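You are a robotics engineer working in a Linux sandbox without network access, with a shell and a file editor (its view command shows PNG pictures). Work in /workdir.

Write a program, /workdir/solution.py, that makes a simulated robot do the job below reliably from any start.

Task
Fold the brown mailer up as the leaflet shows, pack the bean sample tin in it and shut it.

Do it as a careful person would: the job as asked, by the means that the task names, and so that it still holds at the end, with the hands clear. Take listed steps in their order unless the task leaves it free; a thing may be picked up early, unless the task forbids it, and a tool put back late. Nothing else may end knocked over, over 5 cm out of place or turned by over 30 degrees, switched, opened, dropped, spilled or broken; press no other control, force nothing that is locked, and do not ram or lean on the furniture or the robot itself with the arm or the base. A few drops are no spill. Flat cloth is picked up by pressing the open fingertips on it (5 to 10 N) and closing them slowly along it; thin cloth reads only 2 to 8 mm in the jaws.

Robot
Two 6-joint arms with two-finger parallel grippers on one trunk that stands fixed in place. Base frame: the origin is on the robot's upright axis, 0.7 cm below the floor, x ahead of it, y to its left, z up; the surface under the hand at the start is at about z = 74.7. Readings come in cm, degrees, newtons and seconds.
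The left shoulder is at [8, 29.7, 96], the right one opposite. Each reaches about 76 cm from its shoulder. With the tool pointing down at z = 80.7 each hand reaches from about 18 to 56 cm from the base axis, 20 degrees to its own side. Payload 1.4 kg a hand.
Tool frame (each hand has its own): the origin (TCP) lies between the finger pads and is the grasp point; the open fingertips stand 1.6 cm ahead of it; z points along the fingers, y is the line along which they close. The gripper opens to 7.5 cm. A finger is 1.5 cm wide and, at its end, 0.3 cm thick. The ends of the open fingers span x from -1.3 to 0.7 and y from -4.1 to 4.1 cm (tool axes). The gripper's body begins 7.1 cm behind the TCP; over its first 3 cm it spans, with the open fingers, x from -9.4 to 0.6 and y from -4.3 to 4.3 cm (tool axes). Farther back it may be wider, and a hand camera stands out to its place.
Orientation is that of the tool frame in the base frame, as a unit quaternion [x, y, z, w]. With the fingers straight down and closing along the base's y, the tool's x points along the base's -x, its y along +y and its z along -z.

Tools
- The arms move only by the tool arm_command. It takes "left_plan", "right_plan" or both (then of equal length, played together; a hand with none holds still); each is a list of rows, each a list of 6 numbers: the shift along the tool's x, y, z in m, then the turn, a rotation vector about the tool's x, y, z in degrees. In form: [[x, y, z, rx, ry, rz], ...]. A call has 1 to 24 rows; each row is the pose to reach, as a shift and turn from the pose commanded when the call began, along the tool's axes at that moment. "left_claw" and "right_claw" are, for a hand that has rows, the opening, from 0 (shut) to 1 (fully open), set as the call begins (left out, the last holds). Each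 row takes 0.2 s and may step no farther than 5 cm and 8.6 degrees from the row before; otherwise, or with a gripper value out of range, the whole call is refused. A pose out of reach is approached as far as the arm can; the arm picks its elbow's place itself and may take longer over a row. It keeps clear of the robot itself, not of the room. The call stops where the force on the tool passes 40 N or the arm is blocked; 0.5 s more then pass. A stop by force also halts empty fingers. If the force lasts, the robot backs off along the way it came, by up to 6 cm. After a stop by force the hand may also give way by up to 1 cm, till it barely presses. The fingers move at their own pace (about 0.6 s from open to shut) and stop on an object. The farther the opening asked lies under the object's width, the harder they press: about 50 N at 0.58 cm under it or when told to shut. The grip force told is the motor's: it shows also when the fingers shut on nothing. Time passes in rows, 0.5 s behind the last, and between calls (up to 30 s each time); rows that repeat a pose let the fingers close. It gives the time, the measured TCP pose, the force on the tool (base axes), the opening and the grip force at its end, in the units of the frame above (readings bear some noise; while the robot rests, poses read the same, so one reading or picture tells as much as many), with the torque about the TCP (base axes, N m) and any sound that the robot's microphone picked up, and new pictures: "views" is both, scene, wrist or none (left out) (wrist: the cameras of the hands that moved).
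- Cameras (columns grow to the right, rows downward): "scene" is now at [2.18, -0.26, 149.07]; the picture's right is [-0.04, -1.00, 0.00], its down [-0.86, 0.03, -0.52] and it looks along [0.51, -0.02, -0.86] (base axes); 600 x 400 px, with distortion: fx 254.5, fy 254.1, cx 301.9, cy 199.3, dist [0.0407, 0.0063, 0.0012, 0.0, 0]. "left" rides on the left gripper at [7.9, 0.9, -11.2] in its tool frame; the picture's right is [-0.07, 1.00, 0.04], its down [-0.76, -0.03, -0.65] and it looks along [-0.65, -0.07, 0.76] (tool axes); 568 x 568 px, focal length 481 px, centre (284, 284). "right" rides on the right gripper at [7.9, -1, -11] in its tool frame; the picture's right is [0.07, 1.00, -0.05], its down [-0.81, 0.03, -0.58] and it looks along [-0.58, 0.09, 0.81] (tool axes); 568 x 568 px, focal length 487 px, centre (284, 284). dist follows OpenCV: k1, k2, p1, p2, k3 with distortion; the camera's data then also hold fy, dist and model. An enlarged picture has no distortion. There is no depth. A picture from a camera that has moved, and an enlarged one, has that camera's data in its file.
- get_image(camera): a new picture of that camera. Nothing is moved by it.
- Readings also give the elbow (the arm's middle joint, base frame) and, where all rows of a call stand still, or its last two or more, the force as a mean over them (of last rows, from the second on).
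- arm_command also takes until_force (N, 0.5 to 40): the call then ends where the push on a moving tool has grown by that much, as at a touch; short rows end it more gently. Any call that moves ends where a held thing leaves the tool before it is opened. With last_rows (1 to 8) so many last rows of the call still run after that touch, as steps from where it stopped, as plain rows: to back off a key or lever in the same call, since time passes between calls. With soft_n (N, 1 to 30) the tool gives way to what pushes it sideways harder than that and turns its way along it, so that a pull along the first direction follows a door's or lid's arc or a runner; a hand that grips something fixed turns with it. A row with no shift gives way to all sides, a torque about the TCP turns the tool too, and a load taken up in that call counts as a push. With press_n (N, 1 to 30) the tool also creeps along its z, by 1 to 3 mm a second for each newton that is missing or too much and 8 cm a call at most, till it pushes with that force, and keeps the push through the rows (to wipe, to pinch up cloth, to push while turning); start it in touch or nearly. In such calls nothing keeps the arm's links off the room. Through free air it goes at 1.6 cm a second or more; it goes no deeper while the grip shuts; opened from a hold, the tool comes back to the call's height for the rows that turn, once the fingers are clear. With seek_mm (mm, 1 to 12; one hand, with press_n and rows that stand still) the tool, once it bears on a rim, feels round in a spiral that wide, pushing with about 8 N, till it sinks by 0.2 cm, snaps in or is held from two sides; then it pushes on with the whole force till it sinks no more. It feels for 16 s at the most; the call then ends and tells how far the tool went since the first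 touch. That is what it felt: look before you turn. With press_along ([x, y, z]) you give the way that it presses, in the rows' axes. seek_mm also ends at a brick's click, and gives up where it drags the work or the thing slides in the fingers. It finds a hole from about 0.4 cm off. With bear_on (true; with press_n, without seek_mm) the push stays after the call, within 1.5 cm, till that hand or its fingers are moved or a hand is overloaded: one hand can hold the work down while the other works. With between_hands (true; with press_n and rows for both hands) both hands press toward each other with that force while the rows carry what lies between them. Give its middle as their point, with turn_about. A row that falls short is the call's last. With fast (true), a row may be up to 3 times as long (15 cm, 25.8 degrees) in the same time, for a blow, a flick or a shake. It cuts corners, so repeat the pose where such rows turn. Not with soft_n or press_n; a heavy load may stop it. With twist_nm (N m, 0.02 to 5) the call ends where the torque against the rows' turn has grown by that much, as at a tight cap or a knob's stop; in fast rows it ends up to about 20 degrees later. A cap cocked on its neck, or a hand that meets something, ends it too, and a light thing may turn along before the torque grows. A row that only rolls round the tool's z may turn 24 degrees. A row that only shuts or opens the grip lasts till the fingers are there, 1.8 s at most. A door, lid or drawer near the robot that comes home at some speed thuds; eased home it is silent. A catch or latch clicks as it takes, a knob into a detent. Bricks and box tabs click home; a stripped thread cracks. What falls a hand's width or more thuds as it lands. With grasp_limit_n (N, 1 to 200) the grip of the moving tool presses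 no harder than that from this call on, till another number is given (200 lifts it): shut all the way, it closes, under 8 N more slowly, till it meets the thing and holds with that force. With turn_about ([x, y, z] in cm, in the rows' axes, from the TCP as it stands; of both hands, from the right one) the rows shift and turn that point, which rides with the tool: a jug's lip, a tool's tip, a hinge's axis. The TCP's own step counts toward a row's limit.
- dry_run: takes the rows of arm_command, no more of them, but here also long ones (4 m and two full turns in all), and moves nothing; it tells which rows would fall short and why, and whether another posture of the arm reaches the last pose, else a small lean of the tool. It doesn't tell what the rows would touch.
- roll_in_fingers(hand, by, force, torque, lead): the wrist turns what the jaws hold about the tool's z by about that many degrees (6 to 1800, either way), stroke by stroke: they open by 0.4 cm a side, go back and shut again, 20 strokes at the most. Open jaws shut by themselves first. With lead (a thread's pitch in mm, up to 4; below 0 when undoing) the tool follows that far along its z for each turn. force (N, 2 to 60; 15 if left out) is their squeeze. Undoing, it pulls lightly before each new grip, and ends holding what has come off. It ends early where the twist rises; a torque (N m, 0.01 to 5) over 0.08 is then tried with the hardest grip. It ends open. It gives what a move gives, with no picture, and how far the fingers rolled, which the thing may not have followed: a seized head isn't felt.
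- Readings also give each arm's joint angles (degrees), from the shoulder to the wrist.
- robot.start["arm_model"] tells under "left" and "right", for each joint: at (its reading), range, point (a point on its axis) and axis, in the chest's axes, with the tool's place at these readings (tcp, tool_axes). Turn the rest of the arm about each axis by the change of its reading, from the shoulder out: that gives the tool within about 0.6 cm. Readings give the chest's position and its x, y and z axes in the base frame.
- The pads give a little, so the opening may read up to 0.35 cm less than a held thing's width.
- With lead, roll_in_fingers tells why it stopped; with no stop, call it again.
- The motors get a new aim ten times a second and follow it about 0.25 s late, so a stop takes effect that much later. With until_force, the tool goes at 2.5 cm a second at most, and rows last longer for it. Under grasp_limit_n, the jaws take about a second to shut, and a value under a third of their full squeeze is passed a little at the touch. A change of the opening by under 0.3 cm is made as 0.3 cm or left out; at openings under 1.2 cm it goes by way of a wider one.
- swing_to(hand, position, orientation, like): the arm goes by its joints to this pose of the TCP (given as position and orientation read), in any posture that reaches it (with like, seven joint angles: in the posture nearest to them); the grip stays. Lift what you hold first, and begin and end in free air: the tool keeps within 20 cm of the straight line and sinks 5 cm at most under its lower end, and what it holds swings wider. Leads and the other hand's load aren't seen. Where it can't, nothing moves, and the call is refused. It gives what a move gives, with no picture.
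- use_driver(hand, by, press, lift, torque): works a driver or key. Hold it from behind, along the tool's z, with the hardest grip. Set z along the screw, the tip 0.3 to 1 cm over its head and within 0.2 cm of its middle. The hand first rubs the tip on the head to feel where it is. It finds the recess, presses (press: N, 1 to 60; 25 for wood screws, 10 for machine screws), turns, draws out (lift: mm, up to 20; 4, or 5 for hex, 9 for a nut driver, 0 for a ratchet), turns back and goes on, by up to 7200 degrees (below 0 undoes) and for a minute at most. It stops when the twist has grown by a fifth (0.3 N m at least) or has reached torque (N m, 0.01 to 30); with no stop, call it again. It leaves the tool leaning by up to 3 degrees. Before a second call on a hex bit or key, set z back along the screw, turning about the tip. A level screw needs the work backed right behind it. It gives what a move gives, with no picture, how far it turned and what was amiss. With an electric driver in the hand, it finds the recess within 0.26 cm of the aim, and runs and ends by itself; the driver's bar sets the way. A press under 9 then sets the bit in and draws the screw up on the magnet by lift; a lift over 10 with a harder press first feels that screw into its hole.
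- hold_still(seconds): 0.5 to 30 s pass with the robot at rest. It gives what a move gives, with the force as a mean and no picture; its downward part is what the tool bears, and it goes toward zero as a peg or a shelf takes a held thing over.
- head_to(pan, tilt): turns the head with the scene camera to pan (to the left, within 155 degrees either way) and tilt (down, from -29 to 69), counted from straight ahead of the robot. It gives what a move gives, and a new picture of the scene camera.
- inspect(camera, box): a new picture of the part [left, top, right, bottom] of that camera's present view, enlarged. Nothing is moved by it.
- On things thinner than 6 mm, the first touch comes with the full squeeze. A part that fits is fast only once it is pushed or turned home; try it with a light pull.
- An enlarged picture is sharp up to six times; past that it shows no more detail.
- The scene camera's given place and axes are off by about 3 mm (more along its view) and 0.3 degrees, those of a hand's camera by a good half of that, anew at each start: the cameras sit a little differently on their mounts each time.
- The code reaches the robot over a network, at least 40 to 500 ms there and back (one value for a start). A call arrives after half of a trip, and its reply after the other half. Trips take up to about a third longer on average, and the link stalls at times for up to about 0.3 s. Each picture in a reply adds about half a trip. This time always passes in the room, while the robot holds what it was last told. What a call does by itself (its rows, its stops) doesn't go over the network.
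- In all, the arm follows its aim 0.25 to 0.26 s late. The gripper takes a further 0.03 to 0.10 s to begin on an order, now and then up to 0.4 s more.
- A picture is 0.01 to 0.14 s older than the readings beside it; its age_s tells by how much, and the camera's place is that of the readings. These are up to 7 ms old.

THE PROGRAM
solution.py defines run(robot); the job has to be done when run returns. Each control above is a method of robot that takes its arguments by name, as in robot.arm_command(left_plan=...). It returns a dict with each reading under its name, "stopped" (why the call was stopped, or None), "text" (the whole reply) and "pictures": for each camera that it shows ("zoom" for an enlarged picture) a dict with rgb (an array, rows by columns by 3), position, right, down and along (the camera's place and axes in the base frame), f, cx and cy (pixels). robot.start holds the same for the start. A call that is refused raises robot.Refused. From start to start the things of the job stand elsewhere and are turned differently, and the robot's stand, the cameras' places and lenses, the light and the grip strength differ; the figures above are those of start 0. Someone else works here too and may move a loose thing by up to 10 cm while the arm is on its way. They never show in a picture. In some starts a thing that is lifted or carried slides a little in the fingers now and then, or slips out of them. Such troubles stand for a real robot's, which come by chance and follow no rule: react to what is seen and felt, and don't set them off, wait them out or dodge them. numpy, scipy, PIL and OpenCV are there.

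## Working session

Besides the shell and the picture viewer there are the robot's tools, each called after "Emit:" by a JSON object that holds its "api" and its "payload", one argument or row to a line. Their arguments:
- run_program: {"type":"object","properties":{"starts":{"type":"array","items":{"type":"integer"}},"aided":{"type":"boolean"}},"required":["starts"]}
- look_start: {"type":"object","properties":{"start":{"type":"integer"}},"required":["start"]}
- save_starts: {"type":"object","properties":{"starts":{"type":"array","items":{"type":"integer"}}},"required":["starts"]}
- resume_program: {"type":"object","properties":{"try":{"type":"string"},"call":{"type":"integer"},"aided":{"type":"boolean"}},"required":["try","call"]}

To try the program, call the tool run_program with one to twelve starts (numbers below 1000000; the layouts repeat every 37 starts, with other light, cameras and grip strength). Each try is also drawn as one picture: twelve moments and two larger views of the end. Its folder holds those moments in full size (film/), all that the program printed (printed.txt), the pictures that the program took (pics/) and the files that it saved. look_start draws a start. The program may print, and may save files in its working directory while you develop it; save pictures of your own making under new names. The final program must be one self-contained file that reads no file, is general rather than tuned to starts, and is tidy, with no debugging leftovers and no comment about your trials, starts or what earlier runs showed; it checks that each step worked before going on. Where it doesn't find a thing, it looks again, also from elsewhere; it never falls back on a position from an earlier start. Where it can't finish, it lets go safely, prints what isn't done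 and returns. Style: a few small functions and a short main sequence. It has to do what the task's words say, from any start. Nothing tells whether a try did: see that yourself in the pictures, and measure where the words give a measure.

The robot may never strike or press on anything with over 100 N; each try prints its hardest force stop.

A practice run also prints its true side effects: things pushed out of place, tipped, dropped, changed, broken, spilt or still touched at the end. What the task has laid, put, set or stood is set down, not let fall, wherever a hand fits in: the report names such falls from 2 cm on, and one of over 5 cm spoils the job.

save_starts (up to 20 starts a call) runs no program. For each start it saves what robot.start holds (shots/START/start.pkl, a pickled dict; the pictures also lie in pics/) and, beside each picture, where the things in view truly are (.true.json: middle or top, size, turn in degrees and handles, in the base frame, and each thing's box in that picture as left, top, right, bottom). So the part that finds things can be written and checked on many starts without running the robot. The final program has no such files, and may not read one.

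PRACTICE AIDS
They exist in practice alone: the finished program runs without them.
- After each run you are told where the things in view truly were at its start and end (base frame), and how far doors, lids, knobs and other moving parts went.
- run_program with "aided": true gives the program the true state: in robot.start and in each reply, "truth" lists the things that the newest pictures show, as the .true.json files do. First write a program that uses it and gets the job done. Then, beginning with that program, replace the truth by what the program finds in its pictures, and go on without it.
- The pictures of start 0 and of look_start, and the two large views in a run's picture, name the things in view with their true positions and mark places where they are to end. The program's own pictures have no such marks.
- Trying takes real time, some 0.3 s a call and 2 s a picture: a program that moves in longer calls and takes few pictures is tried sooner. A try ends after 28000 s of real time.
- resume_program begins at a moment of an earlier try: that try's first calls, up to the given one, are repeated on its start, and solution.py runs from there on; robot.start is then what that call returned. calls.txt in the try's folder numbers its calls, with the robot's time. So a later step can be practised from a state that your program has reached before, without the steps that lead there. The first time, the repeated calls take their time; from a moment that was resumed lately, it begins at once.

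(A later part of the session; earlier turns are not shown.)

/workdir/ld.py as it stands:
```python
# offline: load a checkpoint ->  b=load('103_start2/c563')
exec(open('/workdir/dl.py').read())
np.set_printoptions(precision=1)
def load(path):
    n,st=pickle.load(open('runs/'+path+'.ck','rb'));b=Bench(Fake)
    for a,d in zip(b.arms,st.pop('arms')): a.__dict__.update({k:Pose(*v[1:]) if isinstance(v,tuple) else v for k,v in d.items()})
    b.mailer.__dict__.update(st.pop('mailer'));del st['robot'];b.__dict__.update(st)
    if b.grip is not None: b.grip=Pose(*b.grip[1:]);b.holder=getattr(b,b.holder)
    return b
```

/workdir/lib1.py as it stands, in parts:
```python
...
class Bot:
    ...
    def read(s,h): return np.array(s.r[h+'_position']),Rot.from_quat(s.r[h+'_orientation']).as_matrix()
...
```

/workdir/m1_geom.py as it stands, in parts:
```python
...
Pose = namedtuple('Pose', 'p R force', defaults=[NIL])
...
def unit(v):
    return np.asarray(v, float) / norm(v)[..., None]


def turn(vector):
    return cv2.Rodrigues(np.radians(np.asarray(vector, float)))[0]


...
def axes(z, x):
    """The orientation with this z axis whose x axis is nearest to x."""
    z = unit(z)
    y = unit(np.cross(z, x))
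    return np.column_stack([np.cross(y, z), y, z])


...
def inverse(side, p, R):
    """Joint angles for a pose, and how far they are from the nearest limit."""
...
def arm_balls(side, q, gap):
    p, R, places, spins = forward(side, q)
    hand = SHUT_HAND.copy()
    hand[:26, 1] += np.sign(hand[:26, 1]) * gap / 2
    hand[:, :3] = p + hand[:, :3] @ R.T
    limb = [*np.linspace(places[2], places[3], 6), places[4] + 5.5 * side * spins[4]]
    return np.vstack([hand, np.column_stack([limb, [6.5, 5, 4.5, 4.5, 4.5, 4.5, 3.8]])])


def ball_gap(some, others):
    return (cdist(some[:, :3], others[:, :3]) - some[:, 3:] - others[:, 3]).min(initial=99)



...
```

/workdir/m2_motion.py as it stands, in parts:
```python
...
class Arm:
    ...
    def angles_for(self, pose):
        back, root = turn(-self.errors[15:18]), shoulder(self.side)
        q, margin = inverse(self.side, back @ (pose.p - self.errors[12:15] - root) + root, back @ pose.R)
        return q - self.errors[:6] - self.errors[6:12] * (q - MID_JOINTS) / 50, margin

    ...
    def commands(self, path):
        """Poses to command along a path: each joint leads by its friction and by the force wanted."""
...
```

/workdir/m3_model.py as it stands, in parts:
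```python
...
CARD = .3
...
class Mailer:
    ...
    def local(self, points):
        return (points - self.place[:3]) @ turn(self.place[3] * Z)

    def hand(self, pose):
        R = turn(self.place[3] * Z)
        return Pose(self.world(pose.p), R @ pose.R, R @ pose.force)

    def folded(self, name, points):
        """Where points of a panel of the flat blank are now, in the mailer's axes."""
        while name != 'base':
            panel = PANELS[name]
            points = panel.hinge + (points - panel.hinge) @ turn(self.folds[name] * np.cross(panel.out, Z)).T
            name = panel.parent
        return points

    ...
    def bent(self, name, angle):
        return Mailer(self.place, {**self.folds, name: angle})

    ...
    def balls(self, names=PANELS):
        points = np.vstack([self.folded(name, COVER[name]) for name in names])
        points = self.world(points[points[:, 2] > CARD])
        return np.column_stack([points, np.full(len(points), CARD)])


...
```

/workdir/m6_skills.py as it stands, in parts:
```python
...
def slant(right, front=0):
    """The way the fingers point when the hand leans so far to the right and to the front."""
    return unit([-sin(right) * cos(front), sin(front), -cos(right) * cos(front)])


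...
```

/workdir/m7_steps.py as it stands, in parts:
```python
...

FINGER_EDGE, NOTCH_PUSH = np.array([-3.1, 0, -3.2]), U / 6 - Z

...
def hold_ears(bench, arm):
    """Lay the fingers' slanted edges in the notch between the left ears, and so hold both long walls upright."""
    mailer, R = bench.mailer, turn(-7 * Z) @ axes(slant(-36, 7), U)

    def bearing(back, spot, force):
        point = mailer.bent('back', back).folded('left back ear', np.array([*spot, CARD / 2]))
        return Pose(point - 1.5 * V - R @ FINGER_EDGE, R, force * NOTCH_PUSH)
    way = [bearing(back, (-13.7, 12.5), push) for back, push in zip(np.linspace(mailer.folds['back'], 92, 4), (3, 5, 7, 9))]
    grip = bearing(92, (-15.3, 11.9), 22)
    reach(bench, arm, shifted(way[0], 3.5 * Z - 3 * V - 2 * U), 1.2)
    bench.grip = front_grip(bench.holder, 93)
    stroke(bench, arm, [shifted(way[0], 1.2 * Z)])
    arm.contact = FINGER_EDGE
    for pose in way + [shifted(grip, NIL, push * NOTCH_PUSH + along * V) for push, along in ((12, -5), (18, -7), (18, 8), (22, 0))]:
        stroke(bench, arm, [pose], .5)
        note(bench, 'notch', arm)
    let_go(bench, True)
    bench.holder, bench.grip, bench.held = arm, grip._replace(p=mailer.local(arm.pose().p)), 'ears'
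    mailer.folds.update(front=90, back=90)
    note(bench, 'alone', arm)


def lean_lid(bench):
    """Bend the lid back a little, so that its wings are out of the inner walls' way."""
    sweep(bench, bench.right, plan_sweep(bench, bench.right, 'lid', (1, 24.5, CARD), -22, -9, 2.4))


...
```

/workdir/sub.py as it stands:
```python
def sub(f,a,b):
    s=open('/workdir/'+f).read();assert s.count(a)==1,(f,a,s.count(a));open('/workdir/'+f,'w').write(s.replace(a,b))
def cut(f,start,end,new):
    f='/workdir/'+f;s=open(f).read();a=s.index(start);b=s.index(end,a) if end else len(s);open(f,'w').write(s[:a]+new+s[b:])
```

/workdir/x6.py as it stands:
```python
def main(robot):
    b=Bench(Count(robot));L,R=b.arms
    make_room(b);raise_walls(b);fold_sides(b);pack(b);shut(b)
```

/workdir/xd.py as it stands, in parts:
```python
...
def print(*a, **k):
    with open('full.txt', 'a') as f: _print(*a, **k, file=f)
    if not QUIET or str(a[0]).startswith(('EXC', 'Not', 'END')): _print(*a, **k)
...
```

Emit:
{"api": "run_program", "payload": {
  "starts": [7],
  "aided": true
}}

```text
start 7: the program ran to its end; ended at 58 s after 26 calls; force stops 0; side effects: none; picture: runs/112_start7/film.png
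truly, at the start (base frame, cm): brown mailer middle [33.2, 15.4, 73.5], turned -83.0 degrees; bean sample tin middle [50.2, -12.4, 75.0], turned -62.0 degrees; brown mailer inside top [33.6, 15.5, 73.6], turned -83.0 degrees; brown mailer left outer wall middle [31.6, 29.3, 73.5], turned to 0.0 degrees (shut 90.0, open 0.0); brown mailer left back ear middle [41.2, 30.0, 73.5], turned to 0.0 degrees (shut 90.0, open 0.0); brown mailer left wall top middle [31.2, 32.8, 73.5], turned to 0.0 degrees (shut 90.0, open 0.0); brown mailer left inner wall middle [30.7, 36.2, 73.5], turned to 0.0 degrees (shut 90.0, open 0.0); brown mailer back wall middle [43.0, 16.6, 73.5], turned to -0.0 degrees (shut 90.0, open 0.0); brown mailer left front ear middle [22.0, 27.7, 73.5], turned to -0.0 degrees (shut 90.0, open 0.0); brown mailer left lid wing middle [51.3, 29.7, 73.5], turned to 0.0 degrees (shut 90.0, open 0.0); brown mailer front wall middle [23.5, 14.3, 73.5], turned to 0.0 degrees (shut 90.0, open 0.0); brown mailer lid middle [52.5, 17.7, 73.5], turned to -0.0 degrees (shut 90.0, open 0.0); brown mailer right back ear middle [44.4, 3.2, 73.5], turned to 0.0 degrees (shut 90.0, open 0.0); brown mailer right outer wall middle [34.9, 1.5, 73.5], turned to 0.0 degrees (shut 90.0, open 0.0); brown mailer tuck flap middle [61.7, 18.8, 73.5], turned to -0.0 degrees (shut 90.0, open 0.0); brown mailer right lid wing middle [54.1, 5.8, 73.5], turned to 0.0 degrees (shut 90.0, open 0.0)
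truly, at the end (base frame, cm): brown mailer middle [33.2, 15.4, 73.5], turned -83.0 degrees; bean sample tin middle [50.2, -12.4, 75.0], turned -62.0 degrees; brown mailer inside top [33.6, 15.5, 73.6], turned -83.0 degrees; brown mailer right back ear middle [44.4, 3.2, 73.5], turned to 0.0 degrees (shut 90.0, open 0.0); brown mailer right outer wall middle [34.9, 1.5, 73.5], turned to 0.0 degrees (shut 90.0, open 0.0); brown mailer right wall top middle [35.3, -1.9, 73.5], turned to 0.0 degrees (shut 90.0, open 0.0); brown mailer right inner wall middle [35.7, -5.3, 73.5], turned to 0.0 degrees (shut 90.0, open 0.0); brown mailer right lid wing middle [54.1, 5.8, 73.5], turned to 0.0 degrees (shut 90.0, open 0.0); brown mailer back wall middle [43.0, 16.6, 73.5], turned to -0.0 degrees (shut 90.0, open 0.0); brown mailer lid middle [52.5, 17.7, 73.5], turned to -0.0 degrees (shut 90.0, open 0.0); brown mailer tuck flap middle [61.7, 18.8, 73.5], turned to -0.0 degrees (shut 90.0, open 0.0); brown mailer left back ear middle [41.2, 30.0, 73.5], turned to 0.0 degrees (shut 90.0, open 0.0); brown mailer left lid wing middle [51.3, 29.7, 73.5], turned to 0.0 degrees (shut 90.0, open 0.0); brown mailer left outer wall middle [31.6, 29.3, 73.5], turned to 0.0 degrees (shut 90.0, open 0.0); brown mailer left wall top middle [31.2, 32.8, 73.5], turned to 0.0 degrees (shut 90.0, open 0.0); brown mailer left inner wall middle [30.7, 36.2, 73.5], turned to 0.0 degrees (shut 90.0, open 0.0)
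truly, parts that move: brown mailer left outer wall turns from 90 (shut) to 0 (open) degrees: 0 at the start, 0 to 0 on the way, 0 at the end; brown mailer left back ear turns from 90 (shut) to 0 (open) degrees: 0 at the start, 0 to 0 on the way, 0 at the end; brown mailer left wall top turns from 90 (shut) to 0 (open) degrees: 0 at the start, 0 to 0 on the way, 0 at the end; brown mailer left inner wall turns from 90 (shut) to 0 (open) degrees: 0 at the start, 0 to 0 on the way, 0 at the end; brown mailer back wall turns from 90 (shut) to 0 (open) degrees: -0 at the start, -0 to -0 on the way, -0 at the end; brown mailer left front ear turns from 90 (shut) to 0 (open) degrees: -0 at the start, -0 to -0 on the way, -0 at the end; brown mailer left lid wing turns from 90 (shut) to 0 (open) degrees: 0 at the start, 0 to 0 on the way, 0 at the end; brown mailer front wall turns from 90 (shut) to 0 (open) degrees: 0 at the start, 0 to 0 on the way, 0 at the end
right 0 (array([19.2, 63.4, 65.6, 56.2, 59.4, 79.5]), np.float64(25.719455050427023))
press 3.5 [-0.3 -0.2 -0.2] 2.566775732611646 [17.3 64.6 63.9 58.9 60.1 77.9] [-2.4, 0.1, 15.2]
press 5 [-0.4 -0.3 -0.4] 2.033323337726813 [19.1 63.9 66.4 56.  60.1 79. ] [-3.4, -0.7, 15.4]
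press 6.5 [-0.2 -0.2 -0.6] 1.5132443554268349 [21.3 63.4 67.5 54.  61.7 82.3] [-2.9, 1.5, 16.7]
press 8 [-0.4 -0.5 -0.2] 1.7172573259495323 [22.8 62.4 69.7 52.2 60.7 83.6] [-7.4, -1.1, 16.6]
press 10 [-0.4 -0.3  0.5] 2.0217002381085933 [25.  61.7 71.1 50.2 59.3 86. ] [-2.9, -0.8, 18.4]
END 39s
```

```bash
cd /workdir && grep -A3 "def hold_ears" old/c15/m7_steps.py | tail -2; sed -n 18,32p m3_model.py; for s in 0 4 6 8 10 12 16 17 19 2 18; do echo -n "$s: "; grep -m1 "cycle" runs/107_start$s/full.txt; done; grep -h "wing=" runs/110_start*/full.txt | grep "notch\|alone" | cut -c1-130; cat > t9.py <<'E'
exec(open('ld.py').read())
b=load('110_start18/c467'); a=b.left; m=b.mailer
for yaw,sl,fr in (0,-36,7),(0,-36,12),(-7,-36,7),(-7,-36,12),(-10,-36,15),(-7,-36,15),(-7,-42,7),(-7,-42,12),(-7,-45,10),(-4,-42,10):
    R=turn(yaw*Z)@axes(slant(sl,fr),U)
    point=m.bent('back',92).folded('left back ear',np.array([-15.3,11.9,CARD/2])); P=Pose(point-1.5*V-R@FINGER_EDGE,R,22*NOTCH_PUSH)
    B=a.balls(m.hand(P)); c=a.commands([m.hand(P)])[0]
    print(yaw,sl,fr,'edge dir',R@unit(FINGER_EDGE)*10,'y',R[:,1]*10,'housing',m.local(B[-1,:3]),'gap %.1f %.1f'%(ball_gap(B[-1:],m.balls(['left wing'])),ball_gap(B[-1:],m.bent('lid',0).balls(['left wing']))),'m %.0f %.0f'%(a.angles_for(m.hand(P))[1],inverse(1,*c[:2])[1]),'low %.1f'%(min(B[:,2]-B[:,3])-m.place[2]))
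E
python t9.py
```

```text
    mailer, R = bench.mailer, turn(-10 * Z) @ axes(slant(-36, 12), U)

        'base': (None, NIL, NIL, both([(10.85, -6.65), (10.85, 6.65)])),
        'front': ('base', 6.65, -V, both([(.4, -11.93), (.85, -12.28), (1.05, -12.9), (10.5, -12.9), (10.5, -6.65)])),
        'back': ('base', 6.65, V, both([(10.5, 6.65), (10.5, 12.9)])),
        'lid': ('back', 12.9, V, both([(9.7, 12.9), (9.7, 25.85)])),
        'tuck': ('lid', 25.85, V, both([(9.25, 25.85), (9.25, 29.3), (9.08, 30.2), (8.58, 30.93), (7.85, 31.43),
                                        (6.95, 31.6)]))}
    for side, s in (('right ', 1), ('left ', -1)):
        for name, (parent, crease, corners) in {
            'outer': ('base', 10.85, [(10.85, -6.65), (11.3, -6.8), (17.1, -6.8), (17.1, 6.8), (11.3, 6.8),
                                      (10.85, 6.65)]),
            'top': (side + 'outer', 17.1, [(17.1, -6.4), (17.8, -6.4), (17.8, 6.4), (17.1, 6.4)]),
            'inner': (side + 'top', 17.8, [(u, v) for v, u in both([(6.4, 17.8), (6.08, 23.85), (4.75, 23.85),
                                                                    (4.5, 24.15), (2.45, 24.15), (2.2, 23.85)])]),
            'back ear': ('back', 10.5, ear),
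            'front ear': ('front', 10.5, [(u, -v) for u, v in ear]),
0:    479 cycle 1.09 91.2 87.6 90.0 91.2 88.1 clicks 2
4:    600 cycle 1.06 91.2 87.2 90.2 91.5 87.8 clicks 2
6:    592 cycle 1.05 91.2 90.3 90.1 91.7 87.7 clicks 2
8:    472 cycle 1.20 91.4 83.6 89.8 69.7 106.3 clicks 0
10:    501 cycle 1.02 91.2 87.5 89.9 90.7 89.1 clicks 2
12:    455 cycle 1.05 91.2 87.3 90.1 92.2 87.1 clicks 2
16:    485 cycle 1.04 91.2 87.5 90.0 91.1 88.3 clicks 2
17:    615 cycle 1.00 91.2 87.5 89.6 90.5 89.4 clicks 2
19:    535 cycle 0.99 91.2 87.5 90.1 91.3 89.0 clicks 2
2:    633 cycle 1.12 91.4 85.4 89.9 69.5 109.0 clicks 0
18:    479 cycle 1.06 91.3 85.2 89.9 69.5 109.1 clicks 0
   427 notch l tip [-5.4  1.6  5.2] err [ 0.2 -1.1 -0.5] m16 back=92 LbackE=94 Lwing=-3 
0 -36 7 edge dir [-9.8 -0.3  1.8] y [ 0.  -9.9 -1.5] housing [-18.2   3.5  18.5] gap 2.0 1.1 m 10 9 low 3.7
0 -36 12 edge dir [-9.8 -0.5  1.8] y [ 0.  -9.7 -2.5] housing [-18.1   2.   18.8] gap 3.2 2.2 m 10 9 low 3.5
-7 -36 7 edge dir [-9.8  0.9  1.8] y [-1.2 -9.8 -1.5] housing [-18.4   4.9  18. ] gap 0.9 0.2 m 19 18 low 3.7
-7 -36 12 edge dir [-9.8  0.7  1.8] y [-1.2 -9.6 -2.5] housing [-18.4   3.4  18.4] gap 2.1 1.2 m 18 18 low 3.5
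-10 -36 15 edge dir [-9.8  1.1  1.9] y [-1.6 -9.3 -3.1] housing [-18.6   3.2  18.5] gap 2.4 1.5 m 22 21 low 3.4
-7 -36 15 edge dir [-9.8  0.6  1.9] y [-1.2 -9.4 -3.1] housing [-18.4   2.6  18.6] gap 2.9 1.9 m 18 18 low 3.4
-7 -42 7 edge dir [-9.9  1.1  0.7] y [-1.2 -9.8 -1.6] housing [-19.7   5.1  17. ] gap 1.6 1.0 m 20 19 low 3.0
-7 -42 12 edge dir [-9.9  1.   0.8] y [-1.2 -9.5 -2.7] housing [-19.7   3.6  17.5] gap 2.6 1.8 m 20 19 low 2.9
-7 -45 10 edge dir [-9.9  1.1  0.3] y [-1.2 -9.6 -2.4] housing [-20.3   4.3  16.7] gap 2.6 1.9 m 21 20 low 2.6
-4 -42 10 edge dir [-10.    0.5   0.8] y [-0.7 -9.7 -2.3] housing [-19.7   3.5  17.5] gap 2.6 1.8 m 16 15 low 2.9
```

```bash
cd /workdir; VI=1 W=190 ./ft 110 7 "fold the back" "hold the front" | head -24; echo; ./ft 110 15 "pack the tin" "right wing"; echo; grep -B4 -A3 LIMIT runs/110_start12/full.txt | cut -c1-150; cat m8_shut.py
```

```text
## 235 back 464s
 lean 22 [.9 .9 .4]
 hold [8.5 10] [-.3 -.2 -1] [-1 0 .3] -18 .1
 242 around l tip [-6.4 -9.6 1.7] err [.2 -.1 -.1] m31 
 243 pinched .23 l tip [-6 -8.2 2.8] err [.5 0 .2] m33 front=58 
 250 top l tip [-6.5 4.8 16.2] err [.1 -.1 .1] m8 MOVED [5.5 .5 6.5 -1.8] tilt 77 front=23 back=77 
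 259 left l tip [-8.9 -12.6 11.2] err [.1 .1 -0] m30 front=41 back=23 
 LOOK 2 moved [.1 .2 -.7] | vision 1259 [.2 0 .2] 
## 262 back 582s
 LOOK 3 moved [-.1 0 0] | vision 1259 [.1 0 -0] 
Trying to raise the front and back wall: could not back
 LOOK 4 moved [-.1 0 0] | vision 1259 [.1 0 -0] 
## 269 raise the front and back wall 614s
## 269 back 614s
 lean 22 [1.7 .8 .6]
 hold [6 9] [-.5 -.2 -.9] [.9 -.1 -.5] -18 -.3
 275 around l tip [-6.4 -8.5 2.3] err [.2 .2 0] m31 MOVED [0 -.1 1.6 -.5] tilt 14 front=32 back=14 Router=3 LfrontE=38 
 276 pinched .21 l tip [-5.8 -7.3 3.2] err [.8 .9 .7] m32 MOVED [-.4 -.3 1.2 1] tilt 10 front=47 back=10 
 283 top l tip [-6.5 4.1 14.3] err [0 -.7 -1.7] m6 MOVED [5.4 .4 7 -2.3] tilt 75 front=27 back=71 lid=4 
 292 left l tip [-8.9 -12.6 11.2] err [.1 .1 -0] m29 MOVED [-2.6 1.3 0 1.5] front=45 back=26 lid=0 
 LOOK 5 moved [-2.6 1.2 1.4] | vision 1326 [.2 .1 -.2] 
 LOOK 6 moved [-.2 -.1 .2] | vision 1299 [.2 .1 -.2] 
## 296 turn the mailer to face the robot 755s
 drag [41 -2 73.8 -90] [-14 0 .3] [7 0 .3] 26

## 554 pack the tin 2046s
 tin [46.8 -44 74.9 165.1] [46.9 -44.1 74.9 165.2]
 564 put 5.47 r tip [-.8 -.5 1.5] err [.2 -.5 -.1] m47 
 LOOK 18 moved [0 0 .3] front=90 
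## 572 right wing 2090s

## 678 hold the ridge 2173s
   681 ridge l tip [-10.5   1.    6. ] err [-0.2 -0.5 -0.6] m60 
  LOOK 23 moved [ 0.   0.  -0.1]  | vision 604 [-0.  -0.   0.1] 
   687 pinched 0.20 r tip [ 6.8  6.2 22.2] err [0.  0.1 0.1] m17 lid=1 tuck=4 Ltop=95 
  LIMIT right [ 14.3  37.4 140.  -88.   32.2 -87.9]
   689 top r tip [ 6.8  6.4 19.1] err [ 0.   0.3 -0.2] m0 back=87 lid=-7 tuck=97 
  LOOK 24 moved [ 0.   0.  -0.1] back=89 lid=-1 tuck=50  | vision 500 [ 0.1 -0.   0.1] 
## 695 fold the lid 2239s


# ---------------------------------------------------------------- the tin

def tin_grip(bench, place):
    """The ease with which the right hand can take the tin at this place, its lean, and its pose."""
    things = np.vstack([bench.fence, bench.mailer.balls()])

    def option(tilt, lean, flip):
        pose = Pose(place[:3] + (1 + abs(tilt) / 40) * Z, turn((place[3] + flip) * Z) @ turn(tilt * U) @ axes(slant(lean), U))
        margin = min(bench.right.angles_for(each)[1] for each in (backed(pose), pose, shifted(pose, 6 * Z)))
        return min(margin / 8, ball_gap(bench.right.balls(pose, 7.5), things) / 1.5), lean, pose
    return first_good((option(*each) for each in product((0, 8, -8, 15, -15), (15, 8, 22, 30), (0, 180))), lambda found: found[0])


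def take_tin(bench, arm, take):
    bench.travel(arm, backed(take), 7.5)
    seen = fit_tin(bench.look_from(arm), bench.tin)
    print('  tin', bench.tin, seen)
    if seen is None or norm(seen[:2] - bench.tin[:2]) > .9 or abs(sin(seen[3] - bench.tin[3])) > .15:
        raise Failed('the tin is not where it was')
    take = shifted(take, (seen - bench.tin)[:3] * .7)
    if not (bench.move({arm: [take]}, 1.) and bench.move({arm: [take] * 8}, gap=0, grasp_limit_n=45)
            and abs(arm.gap - TIN[1]) < .5):
        raise Failed('the tin is not in the fingers')
    balls, bench.tin = tin_balls(bench.tin), None
    arm.load = np.column_stack([(balls[:, :3] - take.p) @ take.R, balls[:, 3]])
    if not bench.move({arm: [shifted(take, 6 * Z)]}, 1.):
        raise Failed('the tin slipped')


def pack_tin(bench):
    arm, (ease, lean, take) = bench.right, tin_grip(bench, bench.tin)
    if ease < .7:
        return slide_tin(bench, lambda place: min(tin_grip(bench, place + [1, y, 0, 0])[0] for y in (-1, 1)))
    put = Pose(np.array([-1, 0, 1.6]), turn(7 * U) @ axes(slant(lean), U))
    take_tin(bench, arm, take)
    reach(bench, arm, shifted(put, 8 * Z - V), None)
    stroke(bench, arm, [shifted(put, .7 * Z)])
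    stroke(bench, arm, [shifted(put, NIL, -4 * Z)], .3)
    note(bench, 'put %.2f' % arm.gap, arm)
    arm.load = NOTHING
    stroke(bench, arm, [put] * 4, gap=6.3)
    stroke(bench, arm, [shifted(put, 8 * Z - V)], 1.5)


# ---------------------------------------------------------------- shutting

def fold_wing(bench, arm):
    s = -arm.side
    plan = plan_sweep(bench, arm, arm.name + ' wing', (13.9 * s, 18.6, 0), overfold(bench, arm.name + ' wing', 166), 90, 3.5, give={'lid': 3.5})
    hold(bench, bench.other(arm), [(u * s, -.5, CARD + TIN[2]) for u in (-2, -4)], plan.way, 20,
         bench.mailer.swept(plan.name, 166))
    sweep(bench, arm, plan)


def hold_ridge(bench, arm):
    bear_down(bench, arm, tip((-10.35 * arm.side, 1.5, WALL + CARD), slant(-31 * arm.side, 10), -V, -25 * Z))
    bench.held = 'ridge'
    note(bench, 'ridge', arm)


def fold_tuck(bench, arm):
    """Pinch the tuck flap by its end and roll it forward."""
    def pinching(lean, lid, tuck):
        state = mailer.bent('lid', lid).bent('tuck', tuck)
        return Pose(state.folded('tuck', np.array([6.8 * s, 28.7, CARD / 2])), turn((lid + tuck) * U) @ axes(slant(lean * s), s * U),
                    -np.interp(tuck - rest[1], [0, 20], [0, 2.4]) * state.ways('lid')[1])

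    def rolling(ahead, lean):
        way = [pinching(lean, *angles) for angles in np.linspace((rest[0] + ahead, rest[1]), (-10, 98), 8)]
        end = pinching(lean, -5, 52)
        return [backed(way[0], 5), *way, backed(end, 0), backed(end, 6)]
    mailer, s = bench.mailer, -arm.side
    rest = mailer.folds['lid'], mailer.folds['tuck']
    near, *way, end, away = first_good(starmap(rolling, product((0, 5), (70, 76, 64, 82, 58))), lambda way: leeway(bench, arm, way))
    reach(bench, arm, near, 5)
    stroke(bench, arm, way[:1])
    pinch(bench, arm, way[0], CARD)
    stroke(bench, arm, way[1:] + way[-1:])
    note(bench, 'top', arm)
    mailer.folds.update(lid=-3, tuck=settled(98))
    stroke(bench, arm, [end])
    stroke(bench, arm, [end], gap=3)
    stroke(bench, arm, [away], 1.5)


def lower_lid(bench, arm):
    sweep(bench, arm, plan_sweep(bench, arm, 'lid', (-2 * arm.side, 26.9, 0), 60, 26, 3.2, 'tuck', {'tuck': .5}, (-4 * arm.side, 27.3, 0)))


def tuck_in(bench, arm):
    """With one finger push the tuck flap in behind the front wall, and with the other bring the lid down."""
    def closing(lean):
        def hand(front):
            return axes(slant(lean * s, front), s * U)
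        way = [pushing(mailer.bent('lid', lid), 'tuck', tuck, (-3 * s, 30.2, -.1), hand(30), push, -drag)
               for lid, tuck, push, drag in path]
        way += [Pose(np.array([-3 * s, v, z]), hand(front), push * V - down * Z) for v, z, front, push, down in
                ((-5.9, 7, 18, 1.5, 3), (-6.4, 7, 7, -.5, 4), (-7.6, 6.6, 0, 0, 6), (-7.6, 6.6, 0, 0, 11))]
        return [shifted(pose, 2.5 * pose.R[:, 1] * np.sign(pose.R[1, 1]), pose.force) for pose in way]
    mailer, s = bench.mailer, -arm.side
    rest, tuck = mailer.folds['lid'], min(66, mailer.folds['tuck'])
    path = [(rest - 14, tuck - 8, 0, 0), (rest, tuck, 0, 0), (rest / 2 + 25, tuck + 10, 1.4, 0), (49, 78, 2.7, -.3), (50, 95, 4, 0),
            (51, 103, 4.5, .6), (53, 108, 4.6, 1), (58, 109, 4.6, 1.2), (63, 109, 4.5, 1.4), (68, 107, 4, 1.4)]
    way = first_good(map(closing, (18, 26, 34, 42)), lambda way: leeway(bench, arm, way))
    reach(bench, arm, way[0], 5)
    stroke(bench, arm, way[1:2], .6)
    follow(bench, arm, way[2:-4], V + Z)
    push_through(bench, arm, way[-4:], 1.6)
    mailer.folds.update(lid=90, tuck=90)
    withdraw(bench, arm, 4 * Z)


def press_lid(bench, arm):
    def pressing(out, front):
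        R = axes(slant(-out * arm.side, front), -V)
        return [pushing(bench.mailer, 'lid', angle, (0, 23, 0), R, force) for angle, force in ((rest - 16, 0), (rest, 0), (90, 16))]
    rest = bench.mailer.folds['lid']
    way = first_good(starmap(pressing, product((5, 15), (10, 20))), lambda way: leeway(bench, arm, way))
    reach(bench, arm, way[0])
    stroke(bench, arm, way[1:], .5)
    note(bench, 'pressed', arm)
    bench.mailer.folds.update(lid=90, tuck=90)
    withdraw(bench, arm, 4 * Z)
```

```bash
cd /workdir && grep -B3 -A4 "held thing" runs/110_start15/full.txt | cut -c1-150; for s in 12 18 3 11 13 15 5 7; do echo "== $s"; ./ft 110 $s "fold the tuck" | grep "top\|push\|LOOK\|pressed" | sed 's/tip.*\] m/m/' | tr '\n' ';' | cut -c1-700; echo; grep -h 'lid turns' runs/110_start$s/printed.txt; done; grep -h -A4 "fold the back" runs/110_start*/full.txt | grep -c lean; grep -h " top [lr].*tilt\| left [lr] " runs/110_start*/full.txt | sed 's/tip.*err//' | cut -c1-120
```

```text
   669 ~ x[ 0.  -0.5 -0.8] r tip [-3.1 -2.8 10.9] err [-0.1  0.6  0.4] m60 lid=54 tuck=120 
   670 ~ x[ 0.  -1.3 -1.5] r tip [-3.1 -2.8 10.1] err [-0.1  0.9  0.8] m59 lid=55 tuck=117 
   671 ~ x[ 0.  -1.8 -1.9] r tip [-3.3 -3.4  8.8] err [-0.3  0.5  0.5] m58 lid=65 tuck=114 
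  >> stopped in row 7 (right hand): the held thing left the tool; the commanded pose is now the measured one
   673 push r tip [-3.1 -3.8  7.8] err [-0.1 -0.3 -0.1] m67 lid=76 tuck=100 
   674 push r tip [-3.1 -4.   7. ] err [-0.1 -0.1 -0.4] m61 lid=85 tuck=94 
   675 push r tip [-3.1 -4.1  6.7] err [-0.1  1.   0.1] m55 lid=89 tuck=91 
   676 push r tip [-3.1 -4.3  6.7] err [-0.1  0.8  0.1] m55 
== 12
 LOOK 23 moved [0 0 -.1] ; 687 pinched .20 r m17 lid=1 tuck=4 Ltop=95 ; 689 top r m0 back=87 lid=-7 tuck=97 ; LOOK 24 moved [0 0 -.1] back=89 lid=-1 tuck=50 ; 706 top r m37 back=91 lid=58 tuck=65 ; LOOK 25 moved [0 0 -.1] lid=30 tuck=50 ; 723 push r m65 back=89 lid=78 tuck=98 ; 724 push r m65 lid=86 tuck=93 ; 725 push r m60 back=90 lid=90 tuck=90 ; 726 push r m60 ; LOOK 26 moved [0 0 -.1] ; 736 pressed l m48 ; LOOK 27 moved [0 0 -.1] ;

== 18
 656 ridge l m60 Ltop=95 Linner=86 ; LOOK 22 moved [-.1 0 -.1] ; 664 top r m10 back=87 lid=-6 tuck=96 ; LOOK 23 moved [-.1 -.1 -.1] back=89 lid=-1 tuck=50 ; 681 top r m32 back=91 lid=56 tuck=66 ; LOOK 24 moved [-.1 -.1 -.1] lid=29 tuck=50 ; 698 push r m68 back=90 lid=77 tuck=99 ; 699 push r m52 lid=86 tuck=94 ; 700 push r m45 lid=89 tuck=90 ; 701 push r m45 ; LOOK 25 moved [-.1 0 .1] ; 711 pressed l m47 back=91 ; LOOK 26 moved [0 0 -.2] ;

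== 3
 LOOK 22 moved [0 0 -.2] ; 607 top l m5 back=87 lid=-6 tuck=96 ; LOOK 23 moved [-.1 .1 0] back=89 lid=-1 tuck=50 ; 624 top l m33 back=91 lid=55 tuck=64 ; LOOK 24 moved [-.1 .1 0] lid=29 tuck=50 ; 641 push l m64 back=89 lid=78 tuck=98 ; 642 push l m63 lid=86 tuck=93 ; 643 push l m56 back=90 lid=89 tuck=90 ; 644 push l m56 ; LOOK 25 moved [-.1 .1 .2] ; 654 pressed r m43 ; LOOK 26 moved [0 .1 0] ;

== 11
 666 ridge l m59 Ltop=95 ; LOOK 21 moved [0 0 .2] ; 674 top r m5 back=87 lid=-6 tuck=96 ; LOOK 22 moved [0 0 -0] back=89 lid=-1 tuck=49 ; 691 top r m39 back=91 lid=57 tuck=56 ; LOOK 23 moved [0 0 -0] lid=30 tuck=50 ; 708 push r m59 back=90 lid=76 tuck=106 ; 709 push r m67 front=88 lid=86 tuck=93 ; 710 push r m65 lid=91 tuck=89 ; 711 push r m65 ; LOOK 24 moved [0 0 0] front=89 ; 721 pressed l m46 back=91 ; LOOK 25 moved [.1 0 0] ;

== 13
 LOOK 21 moved [-.1 -.1 -.2] ; 650 top l m1 back=87 lid=-6 tuck=96 ; LOOK 22 moved [-.1 -.1 -.2] back=89 lid=-3 tuck=49 ; 667 top l m32 back=91 lid=58 tuck=55 ; LOOK 23 moved [-.1 -.1 -.2] lid=31 tuck=50 ; 684 push l m62 back=90 lid=80 tuck=98 ; 685 push l m64 lid=86 tuck=93 ; 686 push l m58 front=90 back=90 lid=90 tuck=90 ; 687 push l m58 ; LOOK 24 moved [0 -.1 -.5] ; 697 pressed r m43 ; LOOK 25 moved [0 0 .2] ;

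== 15
 LOOK 21 moved [0 0 .6] ; 638 top r m8 back=88 lid=-5 tuck=94 ; LOOK 22 moved [0 0 .5] back=89 lid=-2 tuck=49 ; 655 top r m26 back=91 lid=56 tuck=60 ; LOOK 23 moved [0 0 .5] lid=30 tuck=49 ; >> stopped in row 7 (right hand): the held thing left the tool; the commanded pose is now the measured one; 673 push r m67 lid=76 tuck=100 ; 674 push r m61 lid=85 tuck=94 ; 675 push r m55 lid=89 tuck=91 ; 676 push r m55 ; LOOK 24 moved [0 0 .5] ; 688 pressed l m45 ; LOOK 25 moved [.1 .1 .6] ;

== 5
 LOOK 21 moved [0 0 .3] ; 651 top r m5 back=87 lid=-6 tuck=96 ; LOOK 22 moved [0 0 .3] back=89 lid=-1 tuck=49 ; 668 top r m34 back=91 lid=55 tuck=66 ; LOOK 23 moved [-.1 0 .3] lid=29 tuck=50 ; 685 push r m65 back=90 lid=77 tuck=100 ; 686 push r m52 back=91 lid=86 tuck=93 ; 687 push r m46 lid=89 tuck=90 ; 688 push r m46 ; LOOK 24 moved [-.1 0 .6] ; 698 pressed l m45 ; LOOK 25 moved [.1 .1 .8] ;

== 7
 LOOK 26 moved [-.1 -.1 .1] ; 680 top r m4 back=87 lid=-7 tuck=96 ; LOOK 27 moved [-.1 -.1 -.1] back=89 lid=-1 tuck=49 ; 697 top r m32 back=91 lid=56 tuck=65 ; LOOK 28 moved [-.1 -.1 -.1] lid=29 tuck=49 ; 714 push r m63 back=90 lid=74 tuck=102 ; 715 push r m65 lid=85 tuck=94 ; 716 push r m59 front=90 back=91 lid=89 tuck=91 ; 717 push r m59 ; LOOK 29 moved [-.1 -.1 -.1] ; 727 pressed l m44 ; LOOK 30 moved [.1 -.1 -.1] ;

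13
   282 top r  [-0.1 -0.  -0.2] m10 MOVED [5.6 0.1 6.6 0.4] tilt 80 front=20 back=80 
   291 left r  [-0.2  0.2  0.2] m24 front=40 back=29 
   292 top r  [-0.1 -0.1 -0.2] m31 MOVED [5.5 0.1 6.6 0. ] tilt 80 front=20 back=80 
   301 left r  [-0.1  0.   0.2] m12 MOVED [-0.4 -0.4  0.  -0.5] tilt 0 front=40 back=30 
   534 top l  [-0.  -0.  -0.1] m38 MOVED [ 0.1 -0.2  0.2 -0. ] tilt 1 Louter=87 
   263 top r  [ 0.  -0.1 -0.2] m22 MOVED [5.5 0.1 6.5 0.4] tilt 79 front=22 back=79 
   272 left r  [-0.   0.1  0.1] m13 front=40 back=29 
   533 top l  [-0.  -0.  -0.1] m39 MOVED [-0.1 -0.   0.   0.1] tilt 1 Louter=89 
   270 top l  [ 0.1 -0.2 -0. ] m6 MOVED [ 5.5  0.4  6.5 -0.8] tilt 77 front=23 back=77 
   279 left l  [ 0.1  0.2 -0. ] m33 front=42 back=30 
   515 top l  [-0.   0.  -0.1] m40 MOVED [-0.1  0.1  0.3  0.2] tilt 2 Louter=90 
   301 top r  [ 0.1 -0.2 -0. ] m24 MOVED [ 5.5 -0.1  6.5  0.7] tilt 78 front=22 back=78 
   310 left r  [-0.1  0.2  0.1] m14 front=37 back=29 
   262 top r  [-0.1 -0.3  0. ] m29 MOVED [5.4 0.1 6.5 0.6] tilt 78 front=22 back=78 
   271 left r  [-0.1  0.2  0.2] m11 MOVED [-0.2 -0.3  0.   0.4] tilt 0 front=37 back=30 
   506 top l  [-0.   0.1 -0.1] m41 MOVED [-0.1 -0.1  0.2  0.1] tilt 1 Louter=88 
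   269 top r  [-0.3 -0.2  0.1] m11 MOVED [ 5.4  0.1  6.5 -0.1] tilt 80 front=21 back=80 
   278 left r  [-0.3  0.2  0.2] m18 front=39 back=29 
   264 top r  [ 0.   0.  -0.1] m18 MOVED [ 5.7 -0.1  6.6  0.9] tilt 80 front=20 back=80 
   272 left r  [-0.1  0.1  0.3] m24 front=40 back=30 
   218 top l  [ 0.1 -0.  -0.2] m12 MOVED [ 5.5  0.4  6.5 -1.3] tilt 78 front=21 back=78 
   227 left l  [-0.   0.2 -0. ] m21 front=40 back=29 
   475 top l  [0.1 0.2 0.1] m42 MOVED [-0.2  0.1  0.2  0. ] tilt 1 Louter=90 
   268 top r  [-0.2 -0.1 -0.2] m24 MOVED [5.4 0.  6.5 0.5] tilt 79 front=22 back=79 
   277 left r  [-0.2  0.1  0.2] m13 front=38 back=30 
   517 top l  [-0.   0.1  0.1] m39 MOVED [-0.2 -0.   0.1  0.4] tilt 1 Louter=89 
   250 top l  [ 0.1 -0.1  0.1] m8 MOVED [ 5.5  0.5  6.5 -1.8] tilt 77 front=23 back=77 
   259 left l  [ 0.1  0.1 -0. ] m30 front=41 back=23 
   283 top l  [ 0.  -0.7 -1.7] m6 MOVED [ 5.4  0.4  7.  -2.3] tilt 75 front=27 back=71 lid=4 
   292 left l  [ 0.1  0.1 -0. ] m29 MOVED [-2.6  1.3  0.   1.5] tilt 0 front=45 back=26 lid=-0 
   332 top r  [-0.2  0.2  0.1] m45 MOVED [-1.9 -0.2  0.  -4.8] tilt 0 back=137 lid=8 
   545 top l  [ 0.  -0.1 -0.1] m41 MOVED [-0.1  0.   0.1  0.3] tilt 1 Louter=90 
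   297 top r  [-0.2 -0.   0. ] m10 MOVED [5.6 0.  6.5 1.2] tilt 78 front=21 back=78 
   306 left r  [-0.   0.2  0.1] m21 MOVED [ 0.1 -0.1 -0.1  1.3] tilt 0 front=38 back=30 
```

```bash
cd /workdir && cat > e.py <<'E'
from sub import *
sub('m1_geom.py','4.5, 4.5, 3.8]','4.5, 4.5, 4.4]')
sub('m7_steps.py','U / 6 - Z','U / 9 - Z')
sub('m7_steps.py','slant(-36, 7)','slant(-42, 8)')
sub('m7_steps.py','CARD), -22, -9, 2.4)','CARD), -28, -11, 2.4)')
E
python e.py; ./mk x6.py; cat t3.py; cat fake.py | head -50
```

```text
# commanded-pose check of the whole sequence with random arm errors: t3.py seed n ; V=step names to show prints
exec(open('/workdir/fake.py').read())
import io,contextlib
rng=np.random.default_rng(int(sys.argv[1]))
def pinch(b,arm,pose,t): stroke(b,arm,[pose],gap=.8*t)
def state(b,*a): b.clicks+=1
for it in range(int(sys.argv[2])):
    pl=(rng.choice([39,41,43][it%4==0:]),[11,-8,7,0][it%4],rng.uniform(73.2,75),rng.uniform(-95,-85))
    b=fresh(pl);L,R=b.arms
    if os.environ.get('CK'):
        st=pickle.load(open(sorted(glob.glob('runs/103_start%s/c*.ck'%os.environ['CK'].split()[it]))[0],'rb'))[1];pl=st['station']+[1.5,1,0,0];b.mailer.place=pl;b.edge=st['edge'];b.fence=st['fence'].copy();b.fence[:,3]=np.minimum(5,3+(b.fence[:,2]-pl[2])/5)
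    for a in b.arms: a.errors=USUAL_ERRORS+ERROR_SPREAD*rng.normal(size=24)*np.r_[.25,.3,.35,.7,.7,.7,np.ones(18)]
    H,A=(L,R) if pl[1]>0 else (R,L);FIRST=int((sys.argv+[0])[3])
    if FIRST: b.mailer.folds.update({n:90 for n in NAMES if n not in ['base']+family('lid')})
    print('==',np.array(pl))
    def sag(b): b.mailer.folds['back']=55
    side=lambda a,o:[(pinch_front,o),(fold_ear,a,'back'),(sag,),(fold_ear,a,'front')]
    def roll(b,a): crease_top(b,a);roll_side(b,a);squeeze_side(b,a);let_go(b)
    for f,*a in [(lift_ear,),(lift_front,),(crease_back,H,A),(raise_back,),*side(R,L),(raise_side,R),(let_go,),*side(L,R),(hold_ears,L),(lean_lid,),(roll,R),(pinch_side,R),(raise_side,L),(roll,L),(fold_wing,R),(fold_wing,L),(hold_ridge,H),(fold_tuck,A),(lower_lid,A),(tuck_in,A),(let_go,),(press_lid,H)][FIRST:]:
        o=io.StringIO();WARN.clear();IGNORE.clear()
        IGNORE.update({'lift_front':['left front ear'],'raise_back':family('lid'),'fold_ear':[a and '%s %s ear'%(a[0].name,a[-1])]}.get(f.__name__,PANELS))
        with contextlib.redirect_stdout(o):
            try:
                f(b,*a)
                b.park(*[x for x in b.arms if x is not b.holder])
                if b.holder and not b.held: let_go(b);b.park(*b.arms)
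            except (Failed,AttributeError) as e: WARN['',str(e)]=(0,0);b.holder=b.grip=b.held=None;[fmove(b,{x:[x.corrected(PARKED,x.errors)]}) for x in b.arms]
        w=' '.join('%s %s@%s'%(k[1],*v) for k,v in WARN.items())
        if f.__name__ in os.environ.get('V',''): w+=re.sub(r'\s+',' ',o.getvalue()).replace('0.','.').replace('. ',' ').replace(', ',',')
        if w: print(f.__name__,a[0].name[0] if a else '',w)
# offline kinematic check: python3 fake.py  (exec it, then call trial(fn, place, folds))
exec(open('/workdir/dl.py').read())
np.set_printoptions(precision=1)
WARN={};STEP=['']
def note(b,tag='',arm=None): 
    if VERB: print(tag,end=' | ')
VERB=False
def trace(*a): pass
def fmove(self,ways,step=2.5,gap=None,**o):
    n=max(map(len,ways.values()));w=[]
    for a in ways:
        if gap is not None:a.gap=gap
    P={a:[ways[a][min(k,len(ways[a])-1)] for k in range(n)] if a in ways else [a.goal]*n for a in self.arms}
    C={a:a.commands(P[a]) if a in ways else [a.command]*n for a in self.arms}
    g=min(min(ball_gap(self.left.balls(l),self.right.balls(r)) for l,r in zip(X[self.left],X[self.right])) for X in (P,C))
    import traceback
    at=[(f.name,f.lineno) for f in traceback.extract_stack() if f.filename.startswith(('m7','m8','m9'))][-1:]
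    def warn(k,v,lim):
        if v<lim:
            k=(STEP[0],k);WARN[k]=min(WARN.get(k,(9,)),(round(float(v),1),at[0][1] if at else 0))
    warn('ARMS',g,1.2)
    for a in ways:
        k,(q,m)=min(enumerate(inverse(a.side,*c[:2]) for c in C[a]),key=lambda t:t[1][1])
        warn('LIM'+a.name[0]+(str(1+np.argmin(np.minimum(q-JOINT_LOW,JOINT_HIGH-q))) if q[2]>40 else 'far'),m,4)
        warn('FENCE',ball_gap(np.vstack([a.balls(c) for c in P[a]]),self.fence),1)
        warn('MOUNT',mount_gap(np.vstack([a.balls(c) for c in C[a]]))+1.5,1.3)
        B=np.vstack([a.balls(c) for c in P[a]]);B=B[B[:,3]>1]
        warn('TABLE',(B[:,2]-B[:,3]).min()-self.mailer.place[2],.3)
        for nm in PANELS:
            M=self.mailer.balls([nm])
            if len(M) and nm not in IGNORE and not (a is self.holder and nm=='front'): warn(a.name[0]+':'+nm,(cdist(B[:,:3],M[:,:3])-B[:,3:]-.15).min(),0)
    for a in ways:
        a.goal=P[a][-1];a.command=C[a][-1];a.q=a.angles_for(a.goal)[0];a.read=Pose(*forward(a.side,a.q)[:2])
    return True
Rig.move=fmove;IGNORE=set()
Arm.link_angles=lambda s:s.q
def fresh(place,folds={}):
    b=Bench(Fake);b.mailer=Mailer(place);b.mailer.folds.update(folds);b.edge=((turn(30*Z)@U)[:,None],10)
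    for a in b.arms: fmove(b,{a:[a.corrected(PARKED,a.errors)]},gap=0)
    return b

def pry(bench,arm,edge,top):
    out=PANELS[edge.panel].out;reach(bench,arm,shifted(prying(bench.mailer,edge,0),1.8*out+3*Z))
    stroke(bench,arm,[prying(bench.mailer,edge,a,3) for a in range(0,top+8,5)]);withdraw(bench,arm,3*out);bench.mailer.folds[edge.panel]=settled(top+2);return top+2
```

```bash
cd /workdir && ls -d runs/103_*; (CK="2 16" V="lean_lid" timeout 550 python t3.py 1 2 > o1.txt 2>&1 &  V="lean_lid" timeout 550 python t3.py 2 2 > o2.txt 2>&1; wait); cut -c1-170 o1.txt o2.txt
```

```text
runs/103_start1
runs/103_start10
runs/103_start11
runs/103_start14
runs/103_start15
runs/103_start16
runs/103_start19
runs/103_start2
runs/103_start5
runs/103_start6
runs/103_start7
runs/103_start9
== [ 42.5  11.   74.5 -90. ]
lean_lid   plan lid [.2 .1    ] [(15,60,-120),(15,60,-120),(15,60,-120),(15,60,-120),(15,60,-120)] 
roll l FENCE 0.5@232
== [ 42.5   9.   73.9 -90. ]
lean_lid   plan lid [.2 .1    ] [(15,60,-120),(15,60,-120),(15,60,-120),(15,60,-120),(15,60,-120)] 
roll l FENCE -0.0@232
== [ 43.   11.   73.7 -86.9]
crease_back l LIMrfar 2.1@90
lean_lid  ARMS 1.1@163 plan lid [.2 .1    ] [(30,60,-100),(30,60,-100),(30,60,-100),(30,60,-100),(30,60,-100)] 
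fold_wing l LIMr2 1.3@52
== [ 39.  -8.  74. -86.]
hold_ears l LIMl6 0.0@153
lean_lid  LIMl6 0.9@163 plan lid [.2 .1    ] [(15,60,-120),(15,60,-120),(15,60,-120),(15,60,-120),(15,60,-120)] 
roll r LIMl6 0.3@0
fold_wing r LIMl4 -2.0@52
fold_tuck l LIMl4 0.9@80
```

```bash
cd /workdir && cat m4_wision.py; grep -h "calibrated" runs/1[01]*/full.txt | awk '{gsub(/[][]/,""); if ($3*$3+$4*$4>0.1) print}' | head; grep -l "not where it was" runs/*/full.txt
```

```text
NAMES = list(PANELS)
CHAINS = [('back', 'lid', -1.4), ('lid', 'tuck', -2), *((side + a, side + b, k) for side in ('right ', 'left ') for a, b, k in
                                                        (('outer', 'inner', -1.6), ('outer', 'top', -1.4), ('top', 'inner', -1.1)))]
SPRING = {'front': -38, 'back': -18, 'lid': -50, 'tuck': -30, 'outer': -40, 'top': -42, 'inner': -33}


def make_rim_pieces():
    """The ends of short pieces of all panels' rims, and the panel that each belongs to."""
    rims = [rim_points(panel.corners) for panel in PANELS.values()]
    return (np.concatenate([np.stack([rim, np.roll(rim, -1, 0)], 1) for rim in rims]),
            np.repeat(range(len(rims)), list(map(len, rims))))


RIM_PIECES, RIM_OWNERS = make_rim_pieces()


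def in_sight(points, eye, R, t):
    """Which points no panel hides from the eye, with the panels turned by R and shifted by t."""
    points, eye = (points - t[:, None]) @ R, (eye - t[:, None]) @ R
    share = points[..., 2:] - CARD / 2
    share /= points[..., 2:] - eye[..., 2:]
    cells = np.int32(np.clip(points[..., :2] + share * (eye - points)[..., :2] + 40, 0, 79) * 25)
    hit = BLANK_MAP[cells[..., 1], cells[..., 0]] == np.arange(len(R))[:, None] + 1
    return ~(hit & (share[..., 0] > .005)).any(0)


def chroma(pic):
    light = np.log(blur(pic['rgb'], .8) + 2)
    return light[..., :1] - light[..., 1:]


def learn_palette(pic, blank):
    """The hues of the flat blank and of the table round it."""
    distance, hues = blank_distance(blank.local(PLAN)), chroma({'rgb': from_above(pic, blank.place[2])})
    return np.median(hues[distance < -1], 0), np.median(hues[abs(distance - 2) < 1], 0)


def likeness(pic, palette, arms):
    """A function that tells, in cm2, how well a mailer's outline and edges agree with this picture, around the arms."""
    free = np.ones(pic['rgb'].shape[:2], np.float32)
    for *centre, radius in arms:
        depth = (centre - pic['position']) @ pic['along']
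        cv2.circle(free, np.int32(project(pic, np.array(centre))), int((radius + .8) * pic['f'] / depth), 0, -1)
    light = np.log(blur(pic['rgb'][..., 0], .8) + 6)
    card = np.float32(np.clip(5 * ((chroma(pic) - palette[1]) / (palette[0] - palette[1])).min(-1) - 2.5, -1, 1)) * free
    inside = signed_distance((blur(card, 1) > -.3) & (free > 0)) < -4
    down, across = np.gradient(light) * inside
    edges = np.sqrt([blur((cos(a) * down - sin(a) * across) ** 2, 1) for a in range(0, 180, 30)])
    edges = np.tanh((edges - [blur(edge, 5) for edge in edges] - np.median(edges[:, inside])).clip(0) / EDGE_STRENGTH)
    edges = ((edges - EDGE_PENALTY) * inside).reshape(6, -1)
    shade, brown = light[::3, ::3], card[::3, ::3] > 0

    def score(mailer):
        R, t = mailer.frames()
        eye = mailer.local(pic['position'])
        ends = RIM_PIECES @ R[RIM_OWNERS].transpose(0, 2, 1) + t[RIM_OWNERS, None]
        skin = CARD / 2 * R[RIM_OWNERS, :, 2]
        a, b, *faces = np.int32(16 * project(pic, mailer.world(np.array([*ends.swapaxes(0, 1), ends[:, 0] + skin,
                                                                          ends[:, 0] - skin]))))
        panels, lines = np.zeros((2, *card.shape), np.uint8)
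        nearness = np.bincount(RIM_OWNERS, ends[:, 0] @ (eye + 150 * Z)) / np.bincount(RIM_OWNERS)
        for k, face in product(nearness.argsort().tolist(), faces):
            cv2.fillPoly(panels, [face[RIM_OWNERS == k]], k + 1, shift=4)
        outline = cv2.mean(card, panels)[0] * cv2.countNonZero(panels) - 9 * card[::3, ::3][(panels[::3, ::3] == 1) & ~brown].sum()
        count, total, squares = (np.bincount(panels[::3, ::3][brown], shade[brown] ** n)[1:] for n in range(3))
        patchiness = 9 * (squares - total ** 2 / np.maximum(count, 1)).sum()
        slopes, seen = np.round(atan(*(b - a).T[::-1]) / 30) % 6, in_sight(ends.mean(1), eye, R, t)
        for k in range(6):
            cv2.polylines(lines, np.stack([a, b], 1)[seen & (slopes == k)], False, k + 1, 2, shift=4)
        drawn = np.flatnonzero(lines > 0)
        pixels = outline - PATCH * patchiness + EDGE_WEIGHT * edges[lines.flat[drawn] - 1, drawn].sum()
        return pixels * (85 / pic['f']) ** 2 + 3 * ends[..., 2].clip(max=0).sum()
    return score


EDGE_STRENGTH, EDGE_WEIGHT, EDGE_PENALTY, DOUBT, PATCH, STILL = .02, 2, .1, 1., 1., 1.


def fit_mailer(score, guess, before, loose):
    """The mailer that scores best, by its place and its loose creases: as guessed, as before, sprung back or near these."""
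    def changed(x):
        return Mailer(guess.place + [x[0] / 6, x[1] / 6, 0, x[2] / 2],
                      {**guess.folds, **{name: guess.folds[name] + by for name, by in zip(loose, x[3:])}})

    def merit(x):
        mailer = changed(x)
        if not -30 < min(mailer.folds.values()) <= max(mailer.folds.values()) < 120:
            return -np.inf
        surprise = np.min([abs(x), abs(x - undone) + 2, abs(x - sprung) + 2], 0)
        return score(mailer) - DOUBT * np.log1p(surprise / 4) @ (1 + STILL * (abs(undone) + abs(sprung) < 5))

    def climb(x, stages):
        best = merit(x)
        for step, count, some in stages:
            for way in some:
                best, x = max([(best, x)] + [(merit(x + k * step * way), x + k * step * way)
                                             for k in range(-count, count + 1) if k], key=lambda pair: pair[0])
        return best, x
    ways = list(np.eye(3 + len(loose)))
    ways += [ways[3 + loose.index(a)] + k * ways[3 + loose.index(b)] for a, b, k in CHAINS if a in loose and b in loose]
    undone = np.r_[NIL, [before[name] - guess.folds[name] for name in loose]]
    sprung = np.r_[NIL, [SPRING.get(name.split()[-1], 0) * (guess.folds[name] == 90) for name in loose]]
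    starts = [climb(x, [(9, 6, ways[:3])] * 3 + [(2, 3, ways[:3])] * 2)[1]
              for x in [0 * undone] + [x for x in (undone, sprung) if norm(x) > 8]]
    starts += [0 * undone] * int(norm(starts[0]) > 3)
    stages = [(4, 3, ways[3:]), (2, 2, ways), (5, 20, ways[3:]), (2, 3, ways), (4, 5, ways[3:]), (2, 2, ways)]
    _, x = max((climb(x, stages) for x in starts), key=lambda pair: pair[0])
    return changed(climb(x, [(1, 2, ways), (.5, 1, ways)] * 2)[1])
runs/101_start3/full.txt
runs/107_start12/full.txt
```

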